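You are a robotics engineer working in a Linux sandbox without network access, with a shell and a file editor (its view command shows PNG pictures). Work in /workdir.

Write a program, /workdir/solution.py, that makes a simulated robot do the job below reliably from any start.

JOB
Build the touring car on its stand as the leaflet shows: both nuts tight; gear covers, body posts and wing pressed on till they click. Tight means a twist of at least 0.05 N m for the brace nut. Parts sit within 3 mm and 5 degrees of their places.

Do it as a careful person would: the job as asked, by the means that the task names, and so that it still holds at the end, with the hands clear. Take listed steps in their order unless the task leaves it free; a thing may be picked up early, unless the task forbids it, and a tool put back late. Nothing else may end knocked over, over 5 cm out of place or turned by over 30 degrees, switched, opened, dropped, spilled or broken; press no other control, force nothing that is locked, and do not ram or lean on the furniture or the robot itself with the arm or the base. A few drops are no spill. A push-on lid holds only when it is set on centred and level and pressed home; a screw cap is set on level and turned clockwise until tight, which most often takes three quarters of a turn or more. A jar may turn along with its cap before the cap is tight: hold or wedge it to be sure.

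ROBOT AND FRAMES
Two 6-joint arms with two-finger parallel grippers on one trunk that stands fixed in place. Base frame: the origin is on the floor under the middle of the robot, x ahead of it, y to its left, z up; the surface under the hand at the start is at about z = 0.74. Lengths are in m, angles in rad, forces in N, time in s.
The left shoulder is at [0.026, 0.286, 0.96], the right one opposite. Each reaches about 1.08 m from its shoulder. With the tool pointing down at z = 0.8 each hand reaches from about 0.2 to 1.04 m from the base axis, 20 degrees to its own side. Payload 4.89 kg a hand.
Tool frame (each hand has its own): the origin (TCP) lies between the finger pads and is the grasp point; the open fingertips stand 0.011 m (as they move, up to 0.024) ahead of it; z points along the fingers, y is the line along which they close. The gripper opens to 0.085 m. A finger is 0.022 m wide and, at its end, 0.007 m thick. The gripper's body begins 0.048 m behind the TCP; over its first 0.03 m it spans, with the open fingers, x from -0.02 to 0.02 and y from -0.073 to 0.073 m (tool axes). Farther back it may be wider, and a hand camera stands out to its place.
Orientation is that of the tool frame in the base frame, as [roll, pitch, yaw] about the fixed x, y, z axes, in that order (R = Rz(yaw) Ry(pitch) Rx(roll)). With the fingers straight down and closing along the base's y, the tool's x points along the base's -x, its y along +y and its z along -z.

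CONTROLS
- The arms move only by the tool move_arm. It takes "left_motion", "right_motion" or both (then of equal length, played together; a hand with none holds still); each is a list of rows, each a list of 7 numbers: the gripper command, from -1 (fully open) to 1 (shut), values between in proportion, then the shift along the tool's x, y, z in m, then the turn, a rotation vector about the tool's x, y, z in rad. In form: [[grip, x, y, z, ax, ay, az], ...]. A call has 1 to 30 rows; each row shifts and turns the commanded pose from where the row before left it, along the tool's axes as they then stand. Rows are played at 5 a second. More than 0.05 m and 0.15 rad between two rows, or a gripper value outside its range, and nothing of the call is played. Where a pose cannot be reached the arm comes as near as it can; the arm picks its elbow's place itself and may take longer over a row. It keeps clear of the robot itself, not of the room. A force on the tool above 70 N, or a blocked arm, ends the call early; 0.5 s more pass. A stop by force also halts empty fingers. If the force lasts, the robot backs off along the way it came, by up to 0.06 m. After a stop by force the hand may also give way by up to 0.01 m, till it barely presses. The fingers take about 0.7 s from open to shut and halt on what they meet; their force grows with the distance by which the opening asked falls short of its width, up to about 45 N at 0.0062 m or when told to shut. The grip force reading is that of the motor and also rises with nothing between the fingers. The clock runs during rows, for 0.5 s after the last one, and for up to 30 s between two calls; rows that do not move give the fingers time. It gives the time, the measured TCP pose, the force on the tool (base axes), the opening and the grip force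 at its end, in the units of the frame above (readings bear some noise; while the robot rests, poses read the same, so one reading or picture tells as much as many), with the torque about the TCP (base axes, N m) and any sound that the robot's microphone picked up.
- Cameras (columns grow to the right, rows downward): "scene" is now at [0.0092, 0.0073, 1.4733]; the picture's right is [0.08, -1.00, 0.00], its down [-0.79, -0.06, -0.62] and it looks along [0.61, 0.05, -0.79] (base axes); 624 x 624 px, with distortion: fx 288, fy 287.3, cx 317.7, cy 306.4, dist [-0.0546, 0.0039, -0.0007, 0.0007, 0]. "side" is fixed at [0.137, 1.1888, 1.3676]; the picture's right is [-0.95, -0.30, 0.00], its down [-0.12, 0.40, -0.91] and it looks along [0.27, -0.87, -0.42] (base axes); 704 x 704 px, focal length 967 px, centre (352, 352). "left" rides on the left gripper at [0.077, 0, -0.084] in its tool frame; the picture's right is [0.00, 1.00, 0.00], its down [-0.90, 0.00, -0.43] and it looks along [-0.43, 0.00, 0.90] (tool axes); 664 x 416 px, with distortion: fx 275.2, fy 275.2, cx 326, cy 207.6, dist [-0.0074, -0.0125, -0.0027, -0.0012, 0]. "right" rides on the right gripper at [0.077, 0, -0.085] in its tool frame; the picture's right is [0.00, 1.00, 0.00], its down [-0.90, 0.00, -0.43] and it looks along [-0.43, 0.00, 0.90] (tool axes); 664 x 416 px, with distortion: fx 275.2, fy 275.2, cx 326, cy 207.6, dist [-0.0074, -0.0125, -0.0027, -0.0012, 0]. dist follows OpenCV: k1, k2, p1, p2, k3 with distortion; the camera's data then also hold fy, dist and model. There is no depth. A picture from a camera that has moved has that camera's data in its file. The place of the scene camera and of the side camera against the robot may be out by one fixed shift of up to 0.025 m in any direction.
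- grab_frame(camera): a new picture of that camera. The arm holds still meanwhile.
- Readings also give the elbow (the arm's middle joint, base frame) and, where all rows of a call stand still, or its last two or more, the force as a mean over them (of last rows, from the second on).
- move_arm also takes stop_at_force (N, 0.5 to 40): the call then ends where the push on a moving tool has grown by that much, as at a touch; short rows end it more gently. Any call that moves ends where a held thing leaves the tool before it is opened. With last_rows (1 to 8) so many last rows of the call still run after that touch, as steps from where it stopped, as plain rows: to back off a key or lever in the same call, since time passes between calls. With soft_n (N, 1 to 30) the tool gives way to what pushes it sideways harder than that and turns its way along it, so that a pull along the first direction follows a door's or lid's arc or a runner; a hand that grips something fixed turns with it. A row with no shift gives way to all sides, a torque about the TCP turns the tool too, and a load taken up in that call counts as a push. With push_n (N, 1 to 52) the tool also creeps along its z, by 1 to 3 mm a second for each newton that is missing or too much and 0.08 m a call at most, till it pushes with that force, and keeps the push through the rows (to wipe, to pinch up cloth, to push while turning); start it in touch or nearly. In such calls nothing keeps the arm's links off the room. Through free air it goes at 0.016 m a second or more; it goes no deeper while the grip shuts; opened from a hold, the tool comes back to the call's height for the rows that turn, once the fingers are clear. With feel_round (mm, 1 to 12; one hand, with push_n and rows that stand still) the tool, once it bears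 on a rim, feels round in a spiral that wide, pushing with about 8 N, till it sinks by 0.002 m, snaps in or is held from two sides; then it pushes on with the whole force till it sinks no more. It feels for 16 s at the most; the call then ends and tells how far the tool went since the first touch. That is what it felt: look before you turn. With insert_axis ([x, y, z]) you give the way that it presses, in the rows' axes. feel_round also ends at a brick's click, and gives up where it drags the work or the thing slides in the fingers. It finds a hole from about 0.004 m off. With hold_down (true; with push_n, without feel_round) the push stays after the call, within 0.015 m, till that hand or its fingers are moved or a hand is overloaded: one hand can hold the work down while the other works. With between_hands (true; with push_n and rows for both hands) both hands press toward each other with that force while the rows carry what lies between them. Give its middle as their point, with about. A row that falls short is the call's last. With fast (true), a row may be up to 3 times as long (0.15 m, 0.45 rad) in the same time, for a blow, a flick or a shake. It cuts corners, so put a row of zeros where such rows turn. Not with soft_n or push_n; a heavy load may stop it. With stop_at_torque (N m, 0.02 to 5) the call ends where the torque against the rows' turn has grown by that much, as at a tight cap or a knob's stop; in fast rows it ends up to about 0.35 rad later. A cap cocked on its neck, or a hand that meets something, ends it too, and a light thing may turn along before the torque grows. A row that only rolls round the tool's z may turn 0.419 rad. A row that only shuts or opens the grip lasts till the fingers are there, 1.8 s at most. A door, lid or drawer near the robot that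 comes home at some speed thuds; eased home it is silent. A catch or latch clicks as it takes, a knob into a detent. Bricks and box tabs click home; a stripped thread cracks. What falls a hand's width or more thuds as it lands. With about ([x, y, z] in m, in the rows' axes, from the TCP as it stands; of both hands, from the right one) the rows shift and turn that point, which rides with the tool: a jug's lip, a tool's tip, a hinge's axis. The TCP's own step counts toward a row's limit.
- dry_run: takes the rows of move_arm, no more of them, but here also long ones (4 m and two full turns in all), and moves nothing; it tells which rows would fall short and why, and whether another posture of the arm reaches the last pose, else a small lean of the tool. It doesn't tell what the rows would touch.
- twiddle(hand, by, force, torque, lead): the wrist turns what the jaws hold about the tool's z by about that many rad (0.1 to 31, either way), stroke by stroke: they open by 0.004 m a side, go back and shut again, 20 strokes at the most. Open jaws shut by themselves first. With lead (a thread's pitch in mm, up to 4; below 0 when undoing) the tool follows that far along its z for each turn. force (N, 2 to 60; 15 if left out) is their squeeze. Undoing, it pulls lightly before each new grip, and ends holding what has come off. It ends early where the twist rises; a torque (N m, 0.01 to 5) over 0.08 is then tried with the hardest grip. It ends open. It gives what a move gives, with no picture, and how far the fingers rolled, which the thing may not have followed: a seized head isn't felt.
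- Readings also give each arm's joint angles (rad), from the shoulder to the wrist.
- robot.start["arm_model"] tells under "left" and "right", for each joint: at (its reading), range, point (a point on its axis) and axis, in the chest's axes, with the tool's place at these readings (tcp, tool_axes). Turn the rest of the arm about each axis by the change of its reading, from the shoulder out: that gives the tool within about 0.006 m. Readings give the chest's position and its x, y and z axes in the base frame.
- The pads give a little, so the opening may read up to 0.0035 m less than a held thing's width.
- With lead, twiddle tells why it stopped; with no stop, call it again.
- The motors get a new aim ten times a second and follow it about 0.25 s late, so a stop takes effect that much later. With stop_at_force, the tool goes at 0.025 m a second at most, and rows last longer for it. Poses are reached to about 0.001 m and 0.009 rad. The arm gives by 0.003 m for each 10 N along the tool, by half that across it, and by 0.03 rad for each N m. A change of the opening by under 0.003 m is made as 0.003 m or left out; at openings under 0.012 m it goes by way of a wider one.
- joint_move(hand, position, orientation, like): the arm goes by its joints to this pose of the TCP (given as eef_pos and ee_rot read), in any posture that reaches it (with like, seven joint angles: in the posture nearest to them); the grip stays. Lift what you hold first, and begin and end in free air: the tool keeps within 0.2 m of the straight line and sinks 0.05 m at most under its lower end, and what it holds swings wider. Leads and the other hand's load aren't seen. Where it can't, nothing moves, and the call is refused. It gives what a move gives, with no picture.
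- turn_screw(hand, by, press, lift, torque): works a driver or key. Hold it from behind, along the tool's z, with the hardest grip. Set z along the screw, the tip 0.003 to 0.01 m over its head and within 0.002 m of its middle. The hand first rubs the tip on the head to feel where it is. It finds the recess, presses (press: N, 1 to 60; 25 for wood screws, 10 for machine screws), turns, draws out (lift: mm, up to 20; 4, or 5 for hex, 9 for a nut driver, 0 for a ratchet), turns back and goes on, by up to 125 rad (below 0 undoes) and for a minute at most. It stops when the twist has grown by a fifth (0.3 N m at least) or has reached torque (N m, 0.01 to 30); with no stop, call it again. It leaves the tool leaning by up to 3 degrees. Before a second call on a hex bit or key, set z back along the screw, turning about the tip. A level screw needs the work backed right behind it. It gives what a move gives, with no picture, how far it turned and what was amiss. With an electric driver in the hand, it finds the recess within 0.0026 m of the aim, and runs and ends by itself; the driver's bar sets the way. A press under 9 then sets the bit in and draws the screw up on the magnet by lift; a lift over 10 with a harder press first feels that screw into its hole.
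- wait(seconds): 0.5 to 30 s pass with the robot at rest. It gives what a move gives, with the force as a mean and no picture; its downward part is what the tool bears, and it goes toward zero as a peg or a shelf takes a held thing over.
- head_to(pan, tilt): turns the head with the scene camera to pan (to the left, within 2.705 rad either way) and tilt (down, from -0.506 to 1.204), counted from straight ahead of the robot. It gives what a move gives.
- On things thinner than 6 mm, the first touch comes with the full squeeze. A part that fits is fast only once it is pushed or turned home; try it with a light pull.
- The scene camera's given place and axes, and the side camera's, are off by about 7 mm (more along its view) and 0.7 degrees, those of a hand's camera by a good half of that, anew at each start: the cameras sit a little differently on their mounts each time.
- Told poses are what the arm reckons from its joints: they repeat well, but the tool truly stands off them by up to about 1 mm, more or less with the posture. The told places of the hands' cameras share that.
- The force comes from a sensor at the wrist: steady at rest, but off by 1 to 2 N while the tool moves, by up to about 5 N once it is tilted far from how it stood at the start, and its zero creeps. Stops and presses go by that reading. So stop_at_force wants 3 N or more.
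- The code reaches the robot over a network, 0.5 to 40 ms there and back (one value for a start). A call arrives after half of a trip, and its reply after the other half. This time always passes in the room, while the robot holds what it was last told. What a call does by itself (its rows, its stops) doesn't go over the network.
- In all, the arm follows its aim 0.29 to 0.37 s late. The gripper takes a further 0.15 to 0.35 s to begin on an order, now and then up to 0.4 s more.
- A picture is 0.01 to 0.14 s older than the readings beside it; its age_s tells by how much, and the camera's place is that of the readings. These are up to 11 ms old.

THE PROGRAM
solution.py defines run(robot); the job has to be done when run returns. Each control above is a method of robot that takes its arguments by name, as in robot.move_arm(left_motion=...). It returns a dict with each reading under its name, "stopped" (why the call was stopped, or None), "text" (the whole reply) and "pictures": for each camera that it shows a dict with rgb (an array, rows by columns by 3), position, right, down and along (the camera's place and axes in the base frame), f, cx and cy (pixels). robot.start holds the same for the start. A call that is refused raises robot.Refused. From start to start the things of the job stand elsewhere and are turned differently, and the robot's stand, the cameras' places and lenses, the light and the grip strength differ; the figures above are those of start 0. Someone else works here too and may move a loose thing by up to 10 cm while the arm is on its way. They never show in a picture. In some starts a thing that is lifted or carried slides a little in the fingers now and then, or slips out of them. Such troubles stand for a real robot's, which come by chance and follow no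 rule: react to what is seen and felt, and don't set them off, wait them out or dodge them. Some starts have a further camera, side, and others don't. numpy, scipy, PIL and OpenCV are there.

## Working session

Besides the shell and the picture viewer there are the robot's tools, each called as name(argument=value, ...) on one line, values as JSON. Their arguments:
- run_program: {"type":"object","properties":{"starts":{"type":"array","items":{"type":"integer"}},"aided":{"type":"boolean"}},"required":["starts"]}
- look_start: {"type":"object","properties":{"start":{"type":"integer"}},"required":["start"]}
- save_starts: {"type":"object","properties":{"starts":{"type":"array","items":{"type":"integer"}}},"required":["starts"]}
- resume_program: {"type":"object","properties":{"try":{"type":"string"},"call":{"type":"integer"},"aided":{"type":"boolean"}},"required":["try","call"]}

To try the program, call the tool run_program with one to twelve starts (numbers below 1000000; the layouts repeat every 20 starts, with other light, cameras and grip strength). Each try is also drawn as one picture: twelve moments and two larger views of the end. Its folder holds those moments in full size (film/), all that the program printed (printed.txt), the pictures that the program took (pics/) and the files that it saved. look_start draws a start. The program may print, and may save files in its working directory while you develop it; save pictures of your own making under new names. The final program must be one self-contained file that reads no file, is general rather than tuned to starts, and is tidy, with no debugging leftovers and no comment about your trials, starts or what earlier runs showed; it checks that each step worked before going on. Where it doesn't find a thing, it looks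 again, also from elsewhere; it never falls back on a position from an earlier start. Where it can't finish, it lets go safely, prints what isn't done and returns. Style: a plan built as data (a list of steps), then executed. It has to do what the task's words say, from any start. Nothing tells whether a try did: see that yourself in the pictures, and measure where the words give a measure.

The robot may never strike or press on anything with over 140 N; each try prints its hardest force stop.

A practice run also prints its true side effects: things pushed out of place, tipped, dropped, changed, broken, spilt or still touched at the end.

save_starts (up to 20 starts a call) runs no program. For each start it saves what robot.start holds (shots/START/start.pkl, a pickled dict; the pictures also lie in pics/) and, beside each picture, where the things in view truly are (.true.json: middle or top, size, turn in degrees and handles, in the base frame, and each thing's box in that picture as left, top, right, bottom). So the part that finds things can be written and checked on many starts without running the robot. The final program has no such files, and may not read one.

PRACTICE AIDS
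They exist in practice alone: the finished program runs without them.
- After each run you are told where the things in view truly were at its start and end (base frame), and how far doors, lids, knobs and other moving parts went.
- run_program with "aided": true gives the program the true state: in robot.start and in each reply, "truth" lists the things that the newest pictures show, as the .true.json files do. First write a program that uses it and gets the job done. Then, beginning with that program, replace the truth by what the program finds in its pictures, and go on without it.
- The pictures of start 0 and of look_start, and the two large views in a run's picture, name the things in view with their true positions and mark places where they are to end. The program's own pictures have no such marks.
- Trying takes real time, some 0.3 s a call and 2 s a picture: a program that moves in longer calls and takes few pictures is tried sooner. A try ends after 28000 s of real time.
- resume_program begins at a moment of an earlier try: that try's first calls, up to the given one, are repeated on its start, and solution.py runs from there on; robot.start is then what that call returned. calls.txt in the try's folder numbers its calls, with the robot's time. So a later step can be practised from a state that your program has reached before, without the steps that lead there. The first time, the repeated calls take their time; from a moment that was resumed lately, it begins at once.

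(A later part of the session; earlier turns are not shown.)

```bash
cd /workdir && cat src/a_geom.py src/b_shapes.py src/c_kinds.py
```

```text
import collections
import functools
import itertools
import math
from dataclasses import dataclass

import cv2
import numpy as np
from scipy.optimize import least_squares
from scipy.spatial import ConvexHull, KDTree
from scipy.spatial.transform import Rotation

# ---------------------------------------------------------------------------
# Poses are 4 x 4 matrices; lengths are in mm, angles in rad.
# ---------------------------------------------------------------------------

X, Y, Z = np.eye(3)
DEG = math.pi / 180


def unit(v):
    return v / np.linalg.norm(v, axis=-1, keepdims=True)


def cross(a, b):
    return np.array([a[1] * b[2] - a[2] * b[1], a[2] * b[0] - a[0] * b[2], a[0] * b[1] - a[1] * b[0]])


def turn(axis, angle):
    return cv2.Rodrigues(np.asarray(axis, float) * angle)[0]


def rotvec(rot):
    return Rotation.from_matrix(rot[:3, :3]).as_rotvec()


def pose_of(at=(0, 0, 0), rot=None):
    pose = np.eye(4)
    pose[:3, 3] = at
    if rot is not None:
        pose[:3, :3] = rot
    return pose


def inverse(pose):
    return pose_of(-pose[:3, :3].T @ pose[:3, 3], pose[:3, :3].T)


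def moved(pose, points):
    return np.asarray(points, float) @ pose[:3, :3].T + pose[:3, 3]


def shifted(pose, by):
    return pose_of(pose[:3, 3] + by, pose[:3, :3])


def nudged(pose, step):
    """The pose after a shift step[:3] and a turn step[3:], both in its own axes."""
    return pose @ pose_of(step[:3], turn(step[3:], 1.0))


def offset(start, end):
    """The step that nudges start onto end."""
    between = inverse(start) @ end
    return np.r_[between[:3, 3], rotvec(between)]


def heading(pose):
    return math.atan2(pose[1, 0], pose[0, 0])


def angle_between(a, b):
    return math.atan2(math.hypot(*cross(a, b)), np.dot(a, b))


def swing(a, b):
    """The least rotation that takes direction a to direction b."""
    axis = np.cross(a, b)
    if np.linalg.norm(axis) < 1e-9:
        axis = np.cross(a, X if abs(a[0]) < 0.9 else Y)
    return turn(unit(axis), angle_between(a, b))


# ---------------------------------------------------------------------------
# Shapes: unions of convex solids
# ---------------------------------------------------------------------------

@dataclass
class Solid:
    corners: np.ndarray
    colour: str
    traced: bool = True  # its edges show well in pictures


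def box(xs, ys, zs, colour, traced=True):
    return Solid(np.array(list(itertools.product(xs, ys, zs)), float), colour, traced)


def prism(outline, axis, span, colour, traced=True):
    """A convex outline drawn out along axis 0, 1 or 2."""
    return Solid(np.array([np.insert(np.array(p, float), axis, s) for p in outline for s in span]), colour, traced)


def rod(axis, centre, profile, colour, traced=True):
    """A turned solid; profile lists (place along the axis, diameter)."""
    sides = 24 if max(d for _, d in profile) > 9 else 16
    angles = np.arange(sides) * 2 * math.pi / sides
    ring = np.c_[np.cos(angles), np.sin(angles)] / (1 + math.cos(math.pi / sides))
    return Solid(np.vstack([np.insert(ring * d + centre, axis, s, axis=1) for s, d in profile]), colour, traced)


def mirrored(solids, axis):
    flip = 1 - 2 * np.eye(3)[axis]
    return solids + [Solid(s.corners * flip, s.colour, s.traced) for s in solids]


def within(points, low, high):
    inside = (points > low) & (points < high)
    return points[inside[:, 0] & inside[:, 1] & inside[:, 2]]


def faces_and_edges(corners):
    """The face planes of a convex solid and its edges (two ends, two faces)."""
    hull = ConvexHull(corners)
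    same = np.abs(hull.equations[:, None] - hull.equations[None]).max(axis=2) < 1e-6
    first, face = np.unique(same.argmax(axis=1), return_inverse=True)
    edges = [(*corners[np.delete(hull.simplices[i], k)], face[i], face[j])
             for i, around in enumerate(hull.neighbors) for k, j in enumerate(around) if face[i] < face[j]]
    return hull.equations[first], edges


class Shape:
    """Convex solids with sample points along their edges, which are rounded by the fillet; marks are the rims
    of holes in a face."""

    def __init__(self, solids, marks=(), spacing=1.5, fillet=0.45):
        self.solids, self.marks = solids, marks
        self.corners = np.vstack([s.corners for s in solids])
        ends = np.cumsum([0] + [len(s.corners) for s in solids])
        self.spans = [slice(a, b) for a, b in zip(ends, ends[1:])]
        self.low, self.high = self.corners.min(axis=0), self.corners.max(axis=0)
        self.middle = (self.low + self.high) / 2
        self.radius = np.linalg.norm(self.corners - self.middle, axis=1).max()
        planes, samples, self.first_plane = [], [], []
        for k, solid in enumerate(solids):
            faces, edges = faces_and_edges(solid.corners)
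            self.first_plane.append(len(planes))
            for a, b, i, j in edges if solid.traced else ():
                length = np.linalg.norm(b - a)
                count = max(1, round(length / spacing))
                shared = [*(b - a) / length, *faces[i, :3], *faces[j, :3], k, len(planes) + i, len(planes) + j]
                samples += [[*point, *shared] for point in a + np.outer((np.arange(count) + 0.5) / count, b - a)]
            planes += list(faces)
        self.planes = np.array(planes)
        self.faces = np.split(self.planes, self.first_plane[1:])
        self.centres = np.array([s.corners.mean(axis=0) for s in solids])
        self.radii = np.array([np.linalg.norm(s.corners - c, axis=1).max() for s, c in zip(solids, self.centres)])
        self.bounds = np.array([(s.corners.min(axis=0), s.corners.max(axis=0)) for s in solids])
        samples = np.array(samples).reshape(-1, 15)
        samples = samples[~self._seams(samples)]
        for centre, normal, diameter in marks:
            frame = swing(Z, np.array(normal, float))
            rim = [np.r_[centre + frame @ [math.cos(a), math.sin(a), 0] * diameter / 2,
                         frame @ [-math.sin(a), math.cos(a), 0], normal, np.zeros(3), -1, -1, -1]
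                   for a in np.arange(0, 2 * math.pi, spacing / diameter)]
            samples = np.vstack([samples, rim])
        self.points, self.tangents, self.normals_a, self.normals_b = np.split(samples[:, :12], 4, axis=1)
        self.outline = np.vstack([self.corners, self.points])
        self.owner = samples[:, 12].astype(int)  #dbg
        self.plane_ids = samples[:, 13:].astype(int)  #dbg
        cosines = np.einsum('ij,ij->i', self.normals_a, self.normals_b)
        self.rounded = cosines > math.cos(24 * DEG)
        inset = (np.sqrt(2 / (1 + cosines.clip(-0.3))) - 1) * self.normals_b.any(axis=1)
        self.traces = self.points - fillet * inset[:, None] * unit(self.normals_a + self.normals_b)

    def _seams(self, samples):
        """Which samples lie where one face runs on flush into another of the same colour."""
        points, tangents, first, second = np.split(samples[:, :12], 4, axis=1)
        colours = np.array([s.colour for s in self.solids])
        alike = colours[samples[:, 12].astype(int)][:, None] == colours[None]
        seam = self.distances(points).min(axis=1, initial=1) < -0.05
        for normal, other in ((first, second), (second, first)):
            onward = np.cross(tangents, normal)
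            onward *= np.sign(np.einsum('ij,ij->i', onward, other))[:, None]
            under = (self.distances(points + 0.2 * onward - 0.03 * normal) < 0) & alike
            over = self.distances(points + 0.2 * onward + 0.03 * normal) < 0
            seam |= under.any(axis=1) & ~over.any(axis=1)
        return seam

    def distances(self, points):
        """A lower bound of the signed distance from each point to each solid."""
        return np.maximum.reduceat(points @ self.planes[:, :3].T + self.planes[:, 3], self.first_plane, axis=1)

    def nearest(self, points, limit):
        """The least of these distances, or the limit."""
        points = within(points, self.low - limit, self.high + limit)
        least = limit
        if len(points):
            close = (self.bounds[:, 0] < points.max(axis=0) + limit) & (self.bounds[:, 1] > points.min(axis=0) - limit)
            for k in np.flatnonzero(close.all(axis=1)):
                near = within(points, self.bounds[k, 0] - limit, self.bounds[k, 1] + limit)
                if len(near):
                    least = min(least, (self.faces[k][:, :3] @ near.T + self.faces[k][:, 3:]).max(axis=0).min())
        return least

    def hides(self, eye, points, slack=0.4):
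        """Which points lie behind a solid as seen from the eye."""
        rays, to_solids = points - eye, self.centres - eye
        lengths = np.linalg.norm(rays, axis=1)
        cones = np.sqrt(np.maximum(np.sum(to_solids ** 2, axis=1) - self.radii ** 2, 0))
        passing = to_solids @ rays.T >= np.where(cones > 0, cones, -np.inf)[:, None] * lengths
        hidden = np.zeros(len(points), bool)
        for k in np.flatnonzero(passing.any(axis=1)):
            index, planes = np.flatnonzero(passing[k] & ~hidden), self.faces[k]
            slope = planes[:, :3] @ rays[index].T + 1e-12
            crossing = -(planes[:, :3] @ eye + planes[:, 3] + 0.02)[:, None] / slope
            enter, leave = np.where(slope < 0, crossing, 0).max(axis=0), np.where(slope > 0, crossing, 9).min(axis=0)
            hidden[index] = (enter < leave) & (enter < 1 - slack / lengths[index])
        return hidden

    def edges_seen(self, eye):
        """The indices of the samples that make an edge in a picture taken from the eye."""
        rays = unit(self.points - eye)
        a = np.einsum('ij,ij->i', rays, self.normals_a) < 0
        b = np.einsum('ij,ij->i', rays, self.normals_b) < 0
        lengthwise = np.abs(np.einsum('ij,ij->i', rays, self.tangents)) > 0.95
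        index = np.flatnonzero(np.where(self.rounded, a != b, a | b) & ~lengthwise)
        return index[~self.hides(eye, self.points[index])]


def gap(shape, pose, things, limit, enough=0):
    """The least distance, up to the limit, between the shape at that pose and the things (shape, pose).
    An overlap is negative and is measured only until it is deeper than enough."""
    least, to_shape = limit, inverse(pose)
    between = to_shape @ np.array([at for _, at in things])
    middles, halves = np.array([(other.middle, other.high - other.middle) for other, _ in things]).swapaxes(0, 1)[..., None]
    apart = np.abs((between[:, :3, :3] @ middles)[..., 0] + between[:, :3, 3] - shape.middle)
    spare = apart - (np.abs(between[:, :3, :3]) @ halves)[..., 0] - (shape.high - shape.middle)
    for k in np.flatnonzero(spare.max(axis=1) < limit):
        other = things[k][0]
        least = min(least, shape.nearest(moved(between[k], other.points), max(least, 0)))
        if least >= enough:
            least = min(least, other.nearest(moved(inverse(between[k]), shape.outline), max(least, 0)))
        if least < enough:
            break
    return least
# ---------------------------------------------------------------------------
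# The kit. The car's frame lies on the mat under the chassis: x to the rear, z up.
# ---------------------------------------------------------------------------

PLATE = 22.0


def rounded(a, b, corner):
    return [(sx * (a - dx), sy * (b - dy)) for sx in (-1, 1) for sy in (-1, 1) for dx, dy in ((0, corner), (corner, 0))]


def block(a, b, top, colour, chamfer=1.5):
    """A box with a chamfer round its foot."""
    levels = ((chamfer, 0), (0, chamfer), (0, top))
    return Solid(np.array([(sx * (a - c), sy * (b - c), z) for sx in (-1, 1) for sy in (-1, 1) for c, z in levels]), colour)


def tray(x, y, length, width):
    section = ((0, 0), (0, 4.5), (1.5, 6), (2.4, 6), (2.4, 0))
    wall = lambda centre, half, side: [(centre + side * (half + out), PLATE + up) for out, up in section]
    a, b = length / 2, width / 2
    return ([prism(wall(y, b, side), 0, (x - a - 2.4, x + a + 2.4), 'black') for side in (-1, 1)]
            + [prism(wall(x, a, side), 1, (y - b, y + b), 'black') for side in (-1, 1)])


def chassis_shape():
    plate = [prism(outline, 2, (18.4, PLATE), 'white') for outline in (
        [(sx * x, sy * y) for sx in (-1, 1) for sy in (-1, 1) for x, y in ((70.6, 54), (87.6, 22))],
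        [(x, s * 22) for s in (-1, 1) for x in (-130, -87.6)],
        [(x, s * y) for s in (-1, 1) for x, y in ((-130, 22), (-142, 30), (-160, 30))],
        [(x, s * y) for s in (-1, 1) for x, y in ((87.6, 22), (140, 22), (160, 10))])]
    gearbox = mirrored([box((77, 93.5), (12.2, 17), (PLATE, 51.5), 'black'),
                        box((93.5, 106.5), (12.2, 17), (PLATE, 35.5), 'black'),
                        box((106.5, 123), (12.2, 17), (PLATE, 51.5), 'black'),
                        box((77, 80.5), (4.5, 12.2), (PLATE, 51.5), 'black')], 1)
    gearbox += [box((77, 80.5), (-4.5, 4.5), (PLATE, 37), 'black'),
                box((120, 123), (-12.2, 12.2), (PLATE, 51.5), 'black'),
                rod(2, (131, 0), [(PLATE, 9), (61.5, 9)], 'red'),
                rod(2, (131, 0), [(61.5, 5.5), (74.5, 5.5)], 'white')]
    studs = [solid for x in (-32, 60) for solid in (rod(2, (x, -35), [(PLATE, 9), (40.3, 9)], 'red'),
                                                    rod(2, (x, -35), [(40.3, 4), (53, 4)], 'white'))]
    cradle = [box((x - 2.8, x + 2.8), ys, (PLATE, top), 'red') for x in (16, 44)
              for ys, top in (((9.1, 12.6), 44), ((12.6, 41.6), 27.5), ((41.6, 45.1), 44))]
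    cradle += [box(xs, (20.1, 34.1), (PLATE, 33), 'red') for xs in ((4.5, 7.5), (52.5, 55.5))]
    ends = mirrored([rod(2, (-151.5, 16), [(PLATE, 5.6), (40, 5.6)], 'black')], 1)
    ends += [box((146.2, 157.8), (-9, 9), (PLATE, 51), 'black'), box((149.7, 154.3), (-5.7, 5.7), (51, 62), 'black')]
    trays = tray(14, -35, 73.2, 31.2) + tray(-56, -35, 21.2, 27.2) + tray(-55.3, 33, 16.4, 33.2) + tray(-16.5, 33, 31.2, 27.2)
    return Shape(plate + mirrored(gearbox, 0) + studs + cradle + ends + trays, spacing=2)


def fixture_shape():
    """What stands fixed on the mat: the stand with its pegs, and the rests and chocks for loose parts."""
    def lump(x, y, length, width, top):
        return box((x - length / 2, x + length / 2), (y - width / 2, y + width / 2), (0, top), 'grey')

    stand = [lump(40, 57.5, 12, 4, 21), lump(90, 29, 5, 5, 21)]
    chocks = [lump(x, 70, 5, 18, 3) for x in (225.5, 259)]
    paired = mirrored(stand + chocks, 1) + [lump(90, -130, 6, 28, 8), lump(322, -20, 4, 4, 4)]
    brace_rests = [lump(x, -197, 6, 20, 8) for x in (-197.5, -133)]
    cradle = [lump(x, y, 5, width, top) for x in (114, 142) for y, width, top in ((-213.5, 3.5, 19), (-197.5, 28.5, 3), (-181.5, 3.5, 19))]
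    shaft_rests = [lump(x, -198, 6, 13, 20) for x in (208, 339)]
    return Shape(mirrored(paired, 0) + brace_rests + cradle + shaft_rests + [lump(0, 0, 114, 60, 19)], spacing=2)


def holes(places, faces, diameter):
    return [((*place, z), normal, diameter) for place in places for z, normal in zip(faces, (-Z, Z))]


CHASSIS, FIXTURES = chassis_shape(), fixture_shape()
MAT = box((-365, 365), (-246, 94), (-8, 0), 'grey', traced=False)
ROOM = Shape([MAT, box((-900, 1500), (-700, 400), (-60, -8), 'green', traced=False),  # table
              prism([(122, -8), (240, 208), (340, -8)], 0, (-168, 168), 'white'),  # leaflet
              box((-900, 1500), (380, 500), (-8, 900), 'white', traced=False),  # wall
              box((-400, 400), (200, 380), (480, 900), 'grey', traced=False),  # shelf
              box((545, 1500), (-60, 380), (-8, 70), 'grey', traced=False),  # the next table's things
              box((545, 1500), (120, 380), (70, 250), 'white', traced=False)], spacing=8)

SHAPES = dict(
    battery=Shape([block(36, 15, 19, 'purple')]),
    brace=Shape([prism(rounded(54, 7, 1.5), 2, (0, 4), 'yellow'), box((-18, 18), (-4, 4), (4, 12), 'yellow')],
                holes([(-46, 0), (46, 0)], (0, 4), 5)),
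    nut=Shape([rod(2, (0, 0), [(0, 10), (3, 10)], 'brass'), rod(2, (0, 0), [(3, 16), (13, 16)], 'brass')],
              holes([(0, 0)], (0, 13), 4.2), spacing=1),
    control=Shape([box((-15, 15), (-13, 13), (0, 8.5), 'black'), box((-15, 15), (-13, 13), (8.5, 11.5), 'green')]
                  + [box((-15, 15), (y - 0.9, y + 0.9), (11.5, 20), 'green') for y in np.linspace(-11.6, 11.6, 7)]),
    servo=Shape([box((-7.5, 7.5), (-16, 16), (0, 27), 'blue'), rod(2, (0, -10), [(27, 11), (30, 11)], 'black'),
                 prism([(4, -14), (4, -6), (-15, -8), (-15, -12)], 2, (30, 32.5), 'white')]),
    receiver=Shape([block(10, 13, 16, 'white')]),
    motor=Shape([rod(0, (0, 0), [(-22, 28), (-15, 28)], 'black'), rod(0, (0, 0), [(-15, 28), (22, 28)], 'white'),
                 rod(0, (0, 0), [(22, 3), (26, 3)], 'white'), rod(0, (0, 0), [(26, 17.5), (32, 17.5)], 'brass')]),
    axle=Shape([rod(1, (0, 0), [(-3, 25.5), (3, 25.5)], 'cream')]
               + mirrored([rod(1, (0, 0), [(3, 22), (9.5, 22), (11, 19.5)], 'cream'),
                           rod(1, (0, 0), [(11, 12), (17, 12)], 'white'), rod(1, (0, 0), [(17, 6), (58, 6)], 'white'),
                           rod(1, (0, 0), [(58, 54), (61, 60), (79, 60), (82, 54)], 'black')], 1),
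               [((0, s * y, 0), (0, s * out, 0), 46) for s in (-1, 1) for y, out in ((58, -1), (82, 1))]),
    shaft=Shape([rod(0, (0, 0), [(-76, 6), (56, 6)], 'red'), rod(0, (0, 0), [(56, 36.5), (62, 36.5)], 'white'),
                 rod(0, (0, 0), [(62, 6), (76, 6)], 'red')]
                + mirrored([rod(0, (0, 0), [(76, 8), (81, 8)], 'white'),
                            rod(0, (0, 0), [(81, 10.5), (82, 10.5), (86, 6)], 'grey')], 0)),
    cover=Shape([box((-26, 26), (-20, 20), (10, 12.5), 'orange')]
                + mirrored([box((-26, 26), (17.5, 20), (0, 10), 'orange')], 1)
                + mirrored([box((23.5, 26), (-17.5, 17.5), (0, 10), 'orange')], 0)),
    deck=Shape([prism(rounded(140, 11, 3), 2, (0, 3), 'black'), box((-20, 20), (-5, 5), (3, 13), 'green')],
               holes([(-131, 0), (131, 0)], (0, 3), 6.5), spacing=2),
    post=Shape([rod(2, (0, 0), [(0, 13), (19, 13), (20, 11)], 'white'), rod(2, (0, 0), [(20, 6.4), (32, 5.2)], 'white')],
               [((0, 0, 0), -Z, 7)], spacing=1),
    wing=Shape([box((-5.6, 7), (-9.3, 9.3), (0, 21), 'teal'),
                prism([(-9, 21), (-9, 27.5), (21, 33), (21, 29)], 1, (-48, 48), 'teal')]
               + mirrored([prism([(-10, 18.7), (-10, 29.6), (22.5, 36.8), (22.5, 18.7)], 1, (48, 50), 'teal')], 1)),
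    bumper=Shape([prism([(-16.2, 0)] + [(x, s * y) for s in (-1, 1) for x, y in
                                        ((-12.6, 27), (-3, 44), (0, 46), (8.5, 46), (11, 43.5))], 2, (0, 16), 'grey')],
                 holes([(0, -16), (0, 16)], (0, 16), 7)),
)


def tip_reach(opening):
    """How far the fingertips stand ahead of the TCP."""
    return math.sqrt(57.5 ** 2 - (opening / 2 - 5.5) ** 2) - 33


@functools.cache
def gripper_shape(opening):
    """Fingers and palm in the tool's frame."""
    tip, pad = tip_reach(opening), opening / 2
    finger = [box((-11, 11), (pad, pad + 7.5), (tip - 37.5, tip), 'black'),
              prism([(pad + 7.5, tip - 6), (pad + 13, tip - 6), (pad + 32, tip - 43), (pad + 7.5, tip - 43)],
                    0, (-8, 8), 'black'),
              prism([(pad, tip - 37.5), (pad + 32, tip - 41), (pad + 32, tip - 55), (42, -75), (0, -75), (0, -48)],
                    0, (-20, 20), 'black')]
    return Shape(mirrored(finger, 1), spacing=3)


WRIST_SHAPE = Shape([rod(2, (0, 0), [(-150, 90), (-104, 80), (-70, 76)], 'black'),
                     rod(2, (0, 0), [(-300, 100), (-150, 90)], 'black'),
                     box((-57, 100), (-15, 15), (-121, -84), 'black')], spacing=8)
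JOINTS_SHAPE = Shape([rod(0, (0, 0), [(-50, 84), (160, 84)], 'black'), rod(1, (100, 0), [(-45, 84), (190, 84)], 'black')], spacing=8)
@dataclass(eq=False)
class Kind:
    """A sort of part. key is the colour it is noticed by; spin is the axis it is round about, if any;
    twin says that a half turn about its z leaves it the same, plain that its top and bottom look much alike."""
    name: str
    key: str
    spin: np.ndarray = None
    twin: bool = False
    plain: bool = False
    count: int = 1

    def __post_init__(self):
        self.shape = SHAPES[self.name]
        hulls = [ConvexHull(s.corners) for s in self.shape.solids]
        keyed = np.array([h.area * (s.colour == self.key) for h, s in zip(hulls, self.shape.solids)])
        self.key_point = np.average(self.shape.centres, axis=0, weights=keyed)
        self.key_area = keyed.sum() / 4
        self.mass_point = np.average(self.shape.centres, axis=0, weights=[h.volume for h in hulls])
        self.ups = self.resting_ways()

    def resting_ways(self):
        """The directions that can point up while the part lies still, upright first."""
        around = np.array([np.cos(np.arange(24) * 15 * DEG), np.sin(np.arange(24) * 15 * DEG), np.zeros(24)])
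        ups = [Z]
        for plane in faces_and_edges(self.shape.corners)[0]:
            foot = self.shape.corners[self.shape.corners @ plane[:3] + plane[3] > -0.3]
            wide = ((foot - self.mass_point) @ swing(Z, plane[:3]) @ around).max(axis=0).min() > 0.4
            if wide and all(self.apart(-plane[:3], up) > 12 * DEG for up in ups):
                ups.append(-plane[:3])
        return ups

    def apart(self, a, b):
        """The angle between two directions of the part, as far as its symmetry tells them apart."""
        if self.spin is not None:
            return abs(angle_between(a, self.spin) - angle_between(b, self.spin))
        return min(angle_between(a, b * flip) for flip in ([1, 1, 1], [-1, -1, 1])[:1 + self.twin])

    def resting(self, up, yaw, place):
        """The pose in which the part lies with its key point over the place."""
        rot = turn(Z, yaw) @ swing(up, Z)
        x, y, _ = rot @ self.key_point
        return pose_of(place - np.array([x, y, (self.shape.corners @ up).min()]), rot)


KINDS = {kind.name: kind for kind in (
    Kind('axle', 'cream', spin=Y, twin=True, count=2), Kind('deck', 'green', twin=True), Kind('shaft', 'red', spin=X),
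    Kind('battery', 'purple', twin=True, plain=True), Kind('wing', 'teal'), Kind('cover', 'orange', twin=True, count=2),
    Kind('brace', 'yellow', twin=True), Kind('servo', 'blue'), Kind('control', 'green', twin=True),
    Kind('motor', 'white', spin=X), Kind('bumper', 'grey', plain=True), Kind('nut', 'brass', spin=Z, count=2),
    Kind('receiver', 'white', twin=True, plain=True), Kind('post', 'white', spin=Z, count=2))}


@dataclass(eq=False)
class Part:
    """One part. Its pose is in the base frame while it is loose and in the car's once it is fitted;
    it is None while the part is in a hand or has not been found."""
    kind: Kind
    pose: np.ndarray = None
    fitted: bool = False
    last_seen: np.ndarray = None


class Bench:
    """What is known of the workplace. The mat's frame is the car's, but stays put when the chassis shifts."""

    def __init__(self, car):
        self.car = car
        self.mat = pose_of(car[:3, 3], turn(Z, heading(car)))
        self.parts = [Part(kind) for kind in KINDS.values() for _ in range(kind.count)]
        self.mishaps = []

    def wariness(self, tool):
        """A cost for tool poses like those at which something went wrong before."""
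        steps = [np.abs(offset(pose, tool)) for pose in self.mishaps]
        return 2.5 * sum(step[:3].max() < 15 and step[3:].max() < 12 * DEG for step in steps)

    def things(self, but=None):
        """The shapes on the mat with their poses."""
        return [(CHASSIS, self.car), (FIXTURES, self.mat)] + [
            (part.kind.shape, self.car @ part.pose if part.fitted else part.pose)
            for part in self.parts if part.pose is not None and part is not but]

    def obstacles(self, but=None):
        return [(ROOM, self.mat)] + self.things(but)

    def level(self, points):
        """The height of the mat or the table under the points."""
        low, high = MAT.corners.min(axis=0), MAT.corners.max(axis=0)
        local = moved(inverse(self.mat), points)
        return self.mat[2, 3] + low[2] * ((local < low + 4) | (local > high - 4))[..., :2].any(axis=-1)

    def holds(self, place):
        """Whether a part of the kit can lie there."""
        x, y, _ = moved(inverse(self.mat), place)
        return abs(x) < 530 and -300 < y < (125 if abs(x) < 175 else 260)
```

```bash
cd /workdir && cat src/d_hand.py src/c_view.py
```

```text
# ---------------------------------------------------------------------------
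# The arms
# ---------------------------------------------------------------------------

DOWN = np.diag([-1.0, 1.0, -1.0])
OPEN = 85.0


class Trouble(Exception):
    """A step did not go as planned; tool is the pose that the hand should be wary of from now on, if any."""

    def __init__(self, message, tool=None):
        super().__init__(message)
        self.tool = tool


class Lost(Trouble):
    """Trying the step again would not help."""


@dataclass(eq=False)
class Load:
    """A held part, the grasp that it was taken with, and its pose in the tool's frame then and now."""
    part: Part
    grasp: 'Grasp'
    taken: np.ndarray
    pose: np.ndarray


class Hand:
    """One arm with its gripper and camera. Rows add up on the commanded pose, which is kept in aim."""

    WRIST, ASIDE, LINK, REACH, ROLL = 242, 134, 100, 800, 2.98

    def __init__(self, robot, side):
        self.robot, self.side = robot, side
        self.sign = 1 if side == 'left' else -1
        start = robot.start
        self.base = (np.array(start['chest position']) + start['arm_model'][side]['point'][0]) * 1000
        self.read(start)
        self.aim = self.pose
        self.asked, self.load = OPEN, None
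        self.home = pose_of((420, self.sign * 600, 1080), DOWN)
        self.told_mount = inverse(self.pose) @ told_pose(start['pictures'][side])
        self.mount, self.calibrated = self.told_mount, False
        self.mat_colour = np.array([146, 151, 141], np.float32)

    def read(self, reply):
        value = lambda name: np.array(reply[f'{self.side}_{name}'])
        self.pose = pose_of(value('eef_pos') * 1000, Rotation.from_euler('xyz', value('ee_rot')).as_matrix())
        self.opening = float(value('opening')) * 1000
        self.force = value('mean force' if f'{self.side}_mean force' in reply else 'ft_force')
        self.text = reply.get('text', '')

    def joints(self, position, along):
        """The frame of the wrist's joints: x runs back along the last but one, y outward along the one before."""
        centre = position - self.WRIST * along
        x, y, _ = centre - self.base
        bearing = math.atan2(y, x) + self.sign * math.asin(min(1, self.ASIDE / math.hypot(x, y)))
        leftward = np.array([-math.sin(bearing), math.cos(bearing), 0])
        back = unit(cross(leftward, along))
        return pose_of(centre, np.array([back, self.sign * leftward, self.sign * cross(back, leftward)]).T)

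    def wrist(self, position, along):
        """The tool's axes with the last joint at zero."""
        back = self.joints(position, along)[:3, 0]
        return np.array([back, cross(along, back), along]).T

    def posture(self, pose):
        """How far the arm is stretched, the height of its wrist and the angle of its last joint."""
        position, along = pose[:3, 3], pose[:3, 2]
        frame = self.wrist(position, along)
        joint = position - self.WRIST * along + self.LINK * frame[:, 0]
        stretch = math.sqrt(max(0, np.sum(np.square(joint - self.base)) - self.ASIDE ** 2))
        return stretch, joint[2], heading(frame.T @ pose[:3, :3])

    def reaches(self, pose, floor):
        """Whether the arm gets to the pose, with its wrist well above the floor and not far on the other's side."""
        stretch, height, roll = self.posture(pose)
        return 200 < stretch < self.REACH and height > floor + 122 and abs(roll) < self.ROLL and self.sign * pose[1, 3] > -330

    def strain(self, pose):
        """A cost for poses near the limits of the arm or on the other's side."""
        stretch, _, roll = self.posture(pose)
        return 0.03 * max(0, stretch - self.REACH + 50) + max(0, abs(roll) - 2.2) + 0.005 * max(0, 60 - self.sign * pose[1, 3])

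    def drawn_in(self, pose):
        """The pose, brought toward the shoulder as far as is needed to reach it."""
        while self.posture(pose)[0] > self.REACH + 5:
            pose = shifted(pose, 5 * unit(self.base - pose[:3, 3]) * [1, 1, 0])
        return pose

    def line(self, start, goal, step=40):
        """Poses along a straight line; the last joint turns the way that stays within its range."""
        way, tilt = goal[:3, 3] - start[:3, 3], rotvec(swing(start[:3, 2], goal[:3, 2]))
        roll, length = self.posture(start)[2], np.linalg.norm(way)
        spin = self.posture(goal)[2] - roll
        count = max(1, math.ceil(max(length / step, (abs(spin) + np.linalg.norm(tilt)) / 0.13 + length / 60)))
        while True:
            poses = []
            for t in np.arange(1, count + 1) / count:
                position = start[:3, 3] + t * way
                poses.append(pose_of(position, self.wrist(position, turn(tilt, t) @ start[:3, 2]) @ turn(Z, roll + t * spin)))
            if max(np.linalg.norm(offset(a, b)[3:]) for a, b in itertools.pairwise([start] + poses)) < 0.145:
                return poses
            count += count // 4 + 1

    def rows(self, poses):
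        rows = []
        for pose in poses:
            step = offset(self.aim, pose)
            rows.append([1 - 2 * self.asked / OPEN, *(step[:3] / 1000).tolist(), *step[3:].tolist()])
            self.aim = pose
        return rows

    def move(self, poses, **options):
        """One call of the arm; notices when the load is lost."""
        before = self.aim
        try:
            reply = self.robot.move_arm(**{f'{self.side}_motion': self.rows(poses)}, **options)
        except self.robot.Refused as refusal:
            self.aim = before
            raise Trouble(f'the {self.side} arm refused: {refusal}', poses[-1])
        self.read(reply)
        if (reply['stopped'] and options.get('stop_at_force') != 3 and 'feel_round' not in options) or 'heard' in self.text: note('   ', self.side, heard(reply), self.force)  #dbg
        if reply['stopped']:
            self.aim = self.pose
        if self.load and (self.opening < self.asked + 1 or 'left the tool' in self.text):
            part, self.load = self.load.part, None
            part.last_seen = self.pose[:3, 3]
            raise Trouble(f'the {part.kind.name} slipped out of the fingers')
        return reply

    def play(self, poses, **options):
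        """Runs through the poses; tells whether the arm was stopped on the way."""
        for first in range(0, len(poses), 30):
            reply = self.move(poses[first:first + 30], **options)
            error = offset(self.aim, self.pose)
            if reply['stopped']:
                return True
            if np.linalg.norm(error[:3]) < 1.2:
                self.aim = nudged(self.aim, 0.2 * error)
        return False

    def follow(self, poses, tolerance=5):
        """Moves through free air and comes to rest at the last pose."""
        for rows in (poses + poses[-1:], poses[-1:] * 5):
            if self.play(rows):
                break
            if np.linalg.norm(self.pose[:3, 3] - poses[-1][:3, 3]) < tolerance:
                return
            note('    short by', self.pose[:3, 3] - poses[-1][:3, 3], self.posture(poses[-1]))  #dbg
        self.aim = self.pose
        raise Trouble(f'the {self.side} arm did not get where it was sent')

    def go(self, goal):
        self.follow(self.line(self.aim, goal))

    def creep(self, goal, force, step=5, still=0):
        """Moves slowly to the goal and rests for so many rows; tells whether the push grew by that force on the way."""
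        return self.play(self.line(self.aim, goal, step) + [goal] * still, stop_at_force=force)

    def corrected(self, goal):
        """The aim that brings the tool nearest to the goal; the arm goes in steps of 1 mm and half a degree."""
        shift, spin = goal[:3, 3] - self.pose[:3, 3], rotvec(goal @ inverse(self.pose)) / (0.5 * DEG)
        return pose_of(self.aim[:3, 3] + np.rint(shift), turn(np.rint(spin), 0.5 * DEG) @ self.aim[:3, :3])

    def settle(self, goal):
        if np.abs(offset(self.aim, aim := self.corrected(goal))).max() > 1e-6:
            self.creep(aim, 8)

    def feel(self, reach, push):
        """Feels round for the hole while pushing down, then stops pushing."""
        before = self.pose  #dbg
        self.move([self.aim] * 5, feel_round=reach, push_n=push, insert_axis=(-self.aim[2, :3]).tolist())
        note('    feel', reach, push, self.pose[:3, 3] - before[:3, 3], self.force, [l.split(':')[-1][:50] for l in self.text.split('\n') if 'first touch' in l or 'stopped' in l])  #dbg
        self.aim = self.pose

    def grip(self, opening):
        self.asked = min(max(opening, 0), OPEN)
        self.play([self.aim] * 3)

    def twiddle(self, by, torque):
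        """Screws the held nut down; gives how far the fingers rolled and whether the twist rose to the torque."""
        reply = self.robot.twiddle(hand=self.side, by=by, force=15, torque=torque, lead=0.7)
        self.read(reply)
        self.aim, self.asked = self.pose, self.opening
        return abs(reply['fingers rolled']), 'torque' in (reply['stopped'] or '')

    def look(self):
        return View(self.robot.grab_frame(camera=self.side)['pictures'][self.side], self)

    def arm(self, pose):
        """The shapes behind the fingers with the tool at that pose."""
        return [(WRIST_SHAPE, pose), (JOINTS_SHAPE, self.joints(pose[:3, 3], pose[:3, 2]))]

    def held(self, pose):
        return [(self.load.part.kind.shape, pose @ self.load.pose)] if self.load else []

    def body(self, pose):
        return self.arm(pose) + [(gripper_shape(round(self.asked)), pose)] + self.held(pose)

    def view_pose(self, target, bearing, slant, distance):
        """The tool pose that has the target in the clear part of the picture, seen from the given distance
        along a ray that is slanted from straight down toward the bearing."""
        ray = turn(Z, bearing) @ turn(Y, -slant) @ np.c_[Y, X, -Z]
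        return pose_of(target - distance * ray[:, 2], ray @ turn(X, -15 * DEG)) @ inverse(self.mount)

    def leaned(self, pose, pivot):
        """The pose, then the same leaned ever farther about the pivot, the way that lengthens the reach."""
        axis = unit(np.cross(pivot - self.base, Z))
        return [pose_of(pivot, turn(axis, lean * DEG)) @ shifted(pose, -pivot) for lean in range(0, 45, 6)]
# ---------------------------------------------------------------------------
# Pictures, and fitting a shape to the edges in them
# ---------------------------------------------------------------------------

def told_pose(picture):
    u, _, vt = np.linalg.svd(np.array([picture['right'], picture['down'], picture['along']]).T)
    return pose_of(np.array(picture['position']) * 1000, u @ vt)


# Each colour's palest and deepest tint against the mat's (log red/green, log blue/green), how far a pixel may
# stray to the side of these, and the range of its log brightness.
COLOURS = dict(
    purple=((0.08, 0.17), (0.66, 1.24), 0.12, (-1.6, 0.7)),
    yellow=((0.13, -0.48), (0.36, -2.4), 0.12, (-1.3, 0.9)),
    brass=((0.08, -0.28), (0.37, -1.35), 0.125, (-1.6, 0.7)),
    orange=((0.62, -0.08), (0.82, -1.9), 0.25, (-1.6, 0.9)),
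    cream=((0.044, -0.066), (0.15, -0.23), 0.045, (-0.7, 0.7)),
    red=((0.36, 0.07), (2.7, 0.48), 0.2, (-1.8, 0.8)),
    green=((-0.33, -0.27), (-3.5, -2.6), 0.33, (-2.1, 0.7)),
    teal=((-0.36, 0.01), (-2.0, 0.04), 0.16, (-1.5, 0.7)),
    blue=((-0.1, 0.22), (-0.8, 1.24), 0.22, (-1.6, 0.7)),
    white=((0.014, 0.029), (0.075, 0.163), 0.04, (-0.7, 2.0)),
    grey=((0.007, 0.028), (0.048, 0.192), 0.055, (-1.5, -0.02)),
    black=((0.0, 0.0), (0.075, 0.3), 0.12, (-9.0, -0.45)),
)


def ramp(values, middle, width):
    return (0.5 + (values - middle) / width).clip(0, 1)


class View:
    """A picture of a hand's camera; clear marks the pixels that the fingers leave free."""

    def __init__(self, picture, hand):
        self.hand, self.rgb = hand, np.asarray(picture['rgb'], np.uint8)
        self.focal = np.array([picture['f'], picture.get('fy', picture['f'])])
        self.centre = np.array([picture['cx'], picture['cy']])
        self.dist = np.array(picture.get('dist', np.zeros(5)), float)
        self.tool = told_pose(picture) @ inverse(hand.told_mount)
        self.size = np.array(self.rgb.shape[1::-1])
        fingers = np.zeros(self.rgb.shape[:2], np.uint8)
        for solid in gripper_shape(round(np.clip(hand.opening, 0, OPEN))).solids:
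            fill(fingers, self.project(moved(inverse(hand.mount), solid.corners)), 1)
        margin = 5 if hand.calibrated else 41
        self.clear = cv2.dilate(fingers, np.ones((margin, margin), np.uint8)) == 0
        self.tints, self.maps = None, {}

    @property
    def pose(self):
        return self.tool @ self.hand.mount

    def project(self, points):
        """Pixels of points given in the camera's frame; far outside the picture for those it can't see."""
        flat = (points[:, :2] / np.maximum(points[:, 2:], 1e-3)).clip(-9, 9)
        k1, k2, p1, p2, _ = self.dist
        r2 = np.minimum(np.square(flat).sum(axis=1, keepdims=True), 2.8)
        skew = np.array([p2, p1])
        return (flat * (1 + r2 * (k1 + k2 * r2) + 2 * flat @ skew[:, None]) + r2 * skew) * self.focal + self.centre

    def pixels(self, points):
        return self.project(moved(inverse(self.pose), points))

    def shows(self, pixels, margin=3):
        inside = ((pixels >= margin) & (pixels < self.size - 1 - margin)).all(axis=1)
        column, row = np.rint(pixels[inside]).astype(int).T
        inside[inside] = self.clear[row, column]
        return inside

    def colour(self, name):
        """How much each pixel looks like that colour (0 to 255)."""
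        if self.tints is None:
            logs = np.log(cv2.GaussianBlur(self.rgb.astype(np.float32), (0, 0), 0.7) / self.hand.mat_colour + 0.05)
            tints = np.stack([logs[..., 0] - logs[..., 1], logs[..., 2] - logs[..., 1], logs.max(axis=2)])
            mat = tints[:, (np.hypot(tints[0], tints[1]) < 0.025) & (tints[2] > -0.6)]
            if mat.shape[1] > 8000:
                tints -= (np.median(mat, axis=1) - [0, 0, 0.05])[:, None, None]
            self.tints = tints.astype(np.float16)
        if name not in self.maps:
            pale, deep, stray, (darkest, brightest) = COLOURS[name]
            red, blue, light = self.tints.astype(np.float32) - np.float32([*pale, 0])[:, None, None]
            a, b = unit(np.subtract(deep, pale)).tolist()
            along, aside = red * a + blue * b, np.abs(red * b - blue * a)
            likeness = (ramp(along, 0, 0.5 * stray) * ramp(-along, -math.dist(pale, deep), stray)
                        * ramp(-aside, -stray, 0.8 * stray) * ramp(light, darkest, 0.3) * ramp(-light, -brightest, 0.3))
            self.maps[name] = (255 * likeness).astype(np.uint8)
        return self.maps[name]

    def edges(self):
        """For eight directions, how clearly an edge runs that way near each pixel, against its surroundings."""
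        smooth = cv2.GaussianBlur(self.rgb.astype(np.float32), (0, 0), 0.6)
        right, down = (cv2.Scharr(smooth, -1, *order, scale=1 / 32) for order in ((1, 0), (0, 1)))
        products = [(a * b).sum(axis=2) for a, b in ((down, down), (right, down), (right, right))]
        maps = []
        for angle in np.arange(8) * math.pi / 8:
            c, s = math.cos(angle), math.sin(angle)
            across = products[0] * c * c - products[1] * 2 * c * s + products[2] * s * s
            square = np.maximum(across - 4 * (products[0] + products[2] - across), 0)
            normal = cv2.line(np.zeros((3, 3), np.uint8), *[(1 - k * round(s), 1 + k * round(c)) for k in (-1, 1)], 1)
            crest = square / (square + 64) * (across >= cv2.dilate(across, normal))
            near = np.minimum(cv2.GaussianBlur(crest, (0, 0), 1.3) * 3.3, 1)
            maps.append(((near - 0.7 * cv2.blur(near, (15, 15)) - 0.1) * self.clear).astype(np.float16))
        return np.pad(maps, ((0, 0), (1, 1), (1, 1)))

    def ground_point(self, pixel, height):
        """Where the ray through the pixel meets the level plane at that height."""
        matrix = np.array([[self.focal[0], 0, self.centre[0]], [0, self.focal[1], self.centre[1]], [0, 0, 1]])
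        flat = cv2.undistortPoints(np.array([[pixel]], float), matrix, self.dist)[0, 0]
        ray, eye = self.pose[:3, :3] @ [*flat, 1], self.pose[:3, 3]
        return eye + ray * (height - eye[2]) / min(ray[2], -1e-3)


def fill(canvas, pixels, value):
    cv2.fillConvexPoly(canvas, cv2.convexHull((pixels * 16).astype(np.int32)), value, cv2.LINE_8, 4)


def find_edges(image, pixels, normals, reach):
    """For each pixel the signed way along its normal to the likeliest edge, and that edge's strength."""
    step = 0.5 if reach < 5 else 1.0
    ways = np.arange(-reach - 1 - step, reach + 1 + step + 0.01, step)
    spots = pixels[:, None] + ways[None, :, None] * normals[:, None]
    along = normals[:, None, ::-1] * [1, -1]
    profile = sum(cv2.remap(image, (spots + s * along).astype(np.float32), None, cv2.INTER_CUBIC,
                            borderMode=cv2.BORDER_REPLICATE).astype(np.float32) for s in (-1, 0, 1)) / 3
    slope = np.linalg.norm(profile[:, 2:] - profile[:, :-2], axis=2) / (2 * step)
    left, middle, right = slope[:, :-2], slope[:, 1:-1], slope[:, 2:]
    ways = ways[2:-2]
    merit = np.where((middle >= left) & (middle > right), middle * np.exp(-(ways / reach) ** 2), 0)
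    rows, best = np.arange(len(pixels)), merit.argmax(axis=1)
    left, middle, right = left[rows, best], middle[rows, best], right[rows, best]
    fine = (0.5 * (right - left) / np.maximum(2 * middle - left - right, 1e-6)).clip(-0.5, 0.5)
    return ways[best] + fine * step, np.where(merit[rows, best] > 0, middle, 0)


def edges_in_view(shape, pose, view, others):
    """The shape's edge samples that the view shows, given other shapes at their poses."""
    eye = view.pose[:3, 3]
    index = shape.edges_seen(moved(inverse(pose), eye))
    index = index[view.shows(view.pixels(moved(pose, shape.points[index])))]
    for other, at in others:
        to_other = inverse(at)
        index = index[~other.hides(moved(to_other, eye), moved(to_other @ pose, shape.points[index]))]
    return index


def edge_rows(shape, pose, view, index, reach):
    """Linear equations for a step of the pose that brings these edge samples onto the picture's edges."""
    local = inverse(view.pose) @ pose
    points = moved(local, shape.traces[index])
    pixels = view.project(points)
    rates = np.stack([view.project(points + 0.01 * axis) - pixels for axis in local[:3, :3].T], axis=2) * 100
    normals = unit(np.einsum('ijk,ik->ij', rates, shape.tangents[index]))[:, ::-1] * [1, -1]
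    pull = np.einsum('ij,ijk->ik', normals, rates)
    return np.c_[pull, np.cross(shape.points[index], pull)], *find_edges(view.rgb, pixels, normals, reach)


def fit(shape, pose, views, spread, others=(), axes=np.eye(3), reaches=(4, 3, 2, 1.5, 1.5)):
    """The pose that matches the pictures' edges, and how well each edge sample agrees (0 to 1).
    spread says how far the shape's middle may shift along the axes and turn about them."""
    to_axes = axes.T @ pose[:3, :3]
    stiffness = np.block([[to_axes, to_axes @ np.cross(np.eye(3), shape.middle).T], [np.zeros((3, 3)), to_axes]])
    stiffness /= np.array(spread)[:, None]
    start, prior = pose, stiffness.T @ stiffness
    for turn_number, reach in enumerate(reaches):
        if turn_number % 2 == 0:
            seen = [(view, edges_in_view(shape, pose, view, others)) for view in views]
        found = [edge_rows(shape, pose, view, index, reach) for view, index in seen if len(index)]
        if not found:
            return start, np.zeros(1)
        rows, ways, strength = map(np.concatenate, zip(*found))
        step = np.zeros(6)
        for scale in (0.8, 0.5, 0.35, 0.3):
            miss = (ways - rows @ step) / max(scale * reach, 0.7)
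            weight = strength ** 2 / (strength ** 2 + 64) / (1 + miss ** 2) ** 2
            step = np.linalg.solve(rows.T @ (rows * weight[:, None]) + prior,
                                   rows.T @ (weight * ways) + prior @ offset(pose, start))
        pose = nudged(pose, step)
    return pose, weight


def grid(*spans):
    """The points of a grid about zero; each span is a half length and a step."""
    return np.array(list(itertools.product(*[np.linspace(-half, half, 2 * round(half / step) + 1) for half, step in spans])))


def sweep(shape, poses, shifts, views, others, count):
    """Of all these poses under all these shifts, so many that match the views' edges best, no two of them alike."""
    found = []
    for pose in poses:
        scores = np.zeros(len(shifts))
        for view in views:
            eye, index = inverse(view.pose), edges_in_view(shape, pose, view, others)
            stride = len(index) // 160 + 1
            points = moved(eye @ pose, shape.traces[index[::stride]])
            runs = view.project(points + shape.tangents[index[::stride]] @ (eye @ pose)[:3, :3].T) - view.project(points)
            ways = np.rint(np.arctan2(runs[:, 1], runs[:, 0]) * 8 / math.pi).astype(int) % 8
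            pixels = view.project((points + (shifts @ eye[:3, :3].T)[:, None]).reshape(-1, 3))
            column, row = np.rint(pixels + 1).clip(0, view.size + 1).astype(int).T.reshape(2, len(shifts), -1)
            scores += view.edges[ways, row, column].sum(axis=1, dtype=float) * stride
        found += [(scores[k], shifted(pose, shifts[k])) for k in np.argsort(-scores)[:30]]
    best, corners = [], shape.corners[::len(shape.corners) // 12 + 1]
    for _, pose in sorted(found, key=lambda pair: -pair[0]):
        if len(best) < count and all(np.abs(moved(pose, corners) - moved(other, corners)).max() > 2.5 for other in best):
            best.append(pose)
    return best
```

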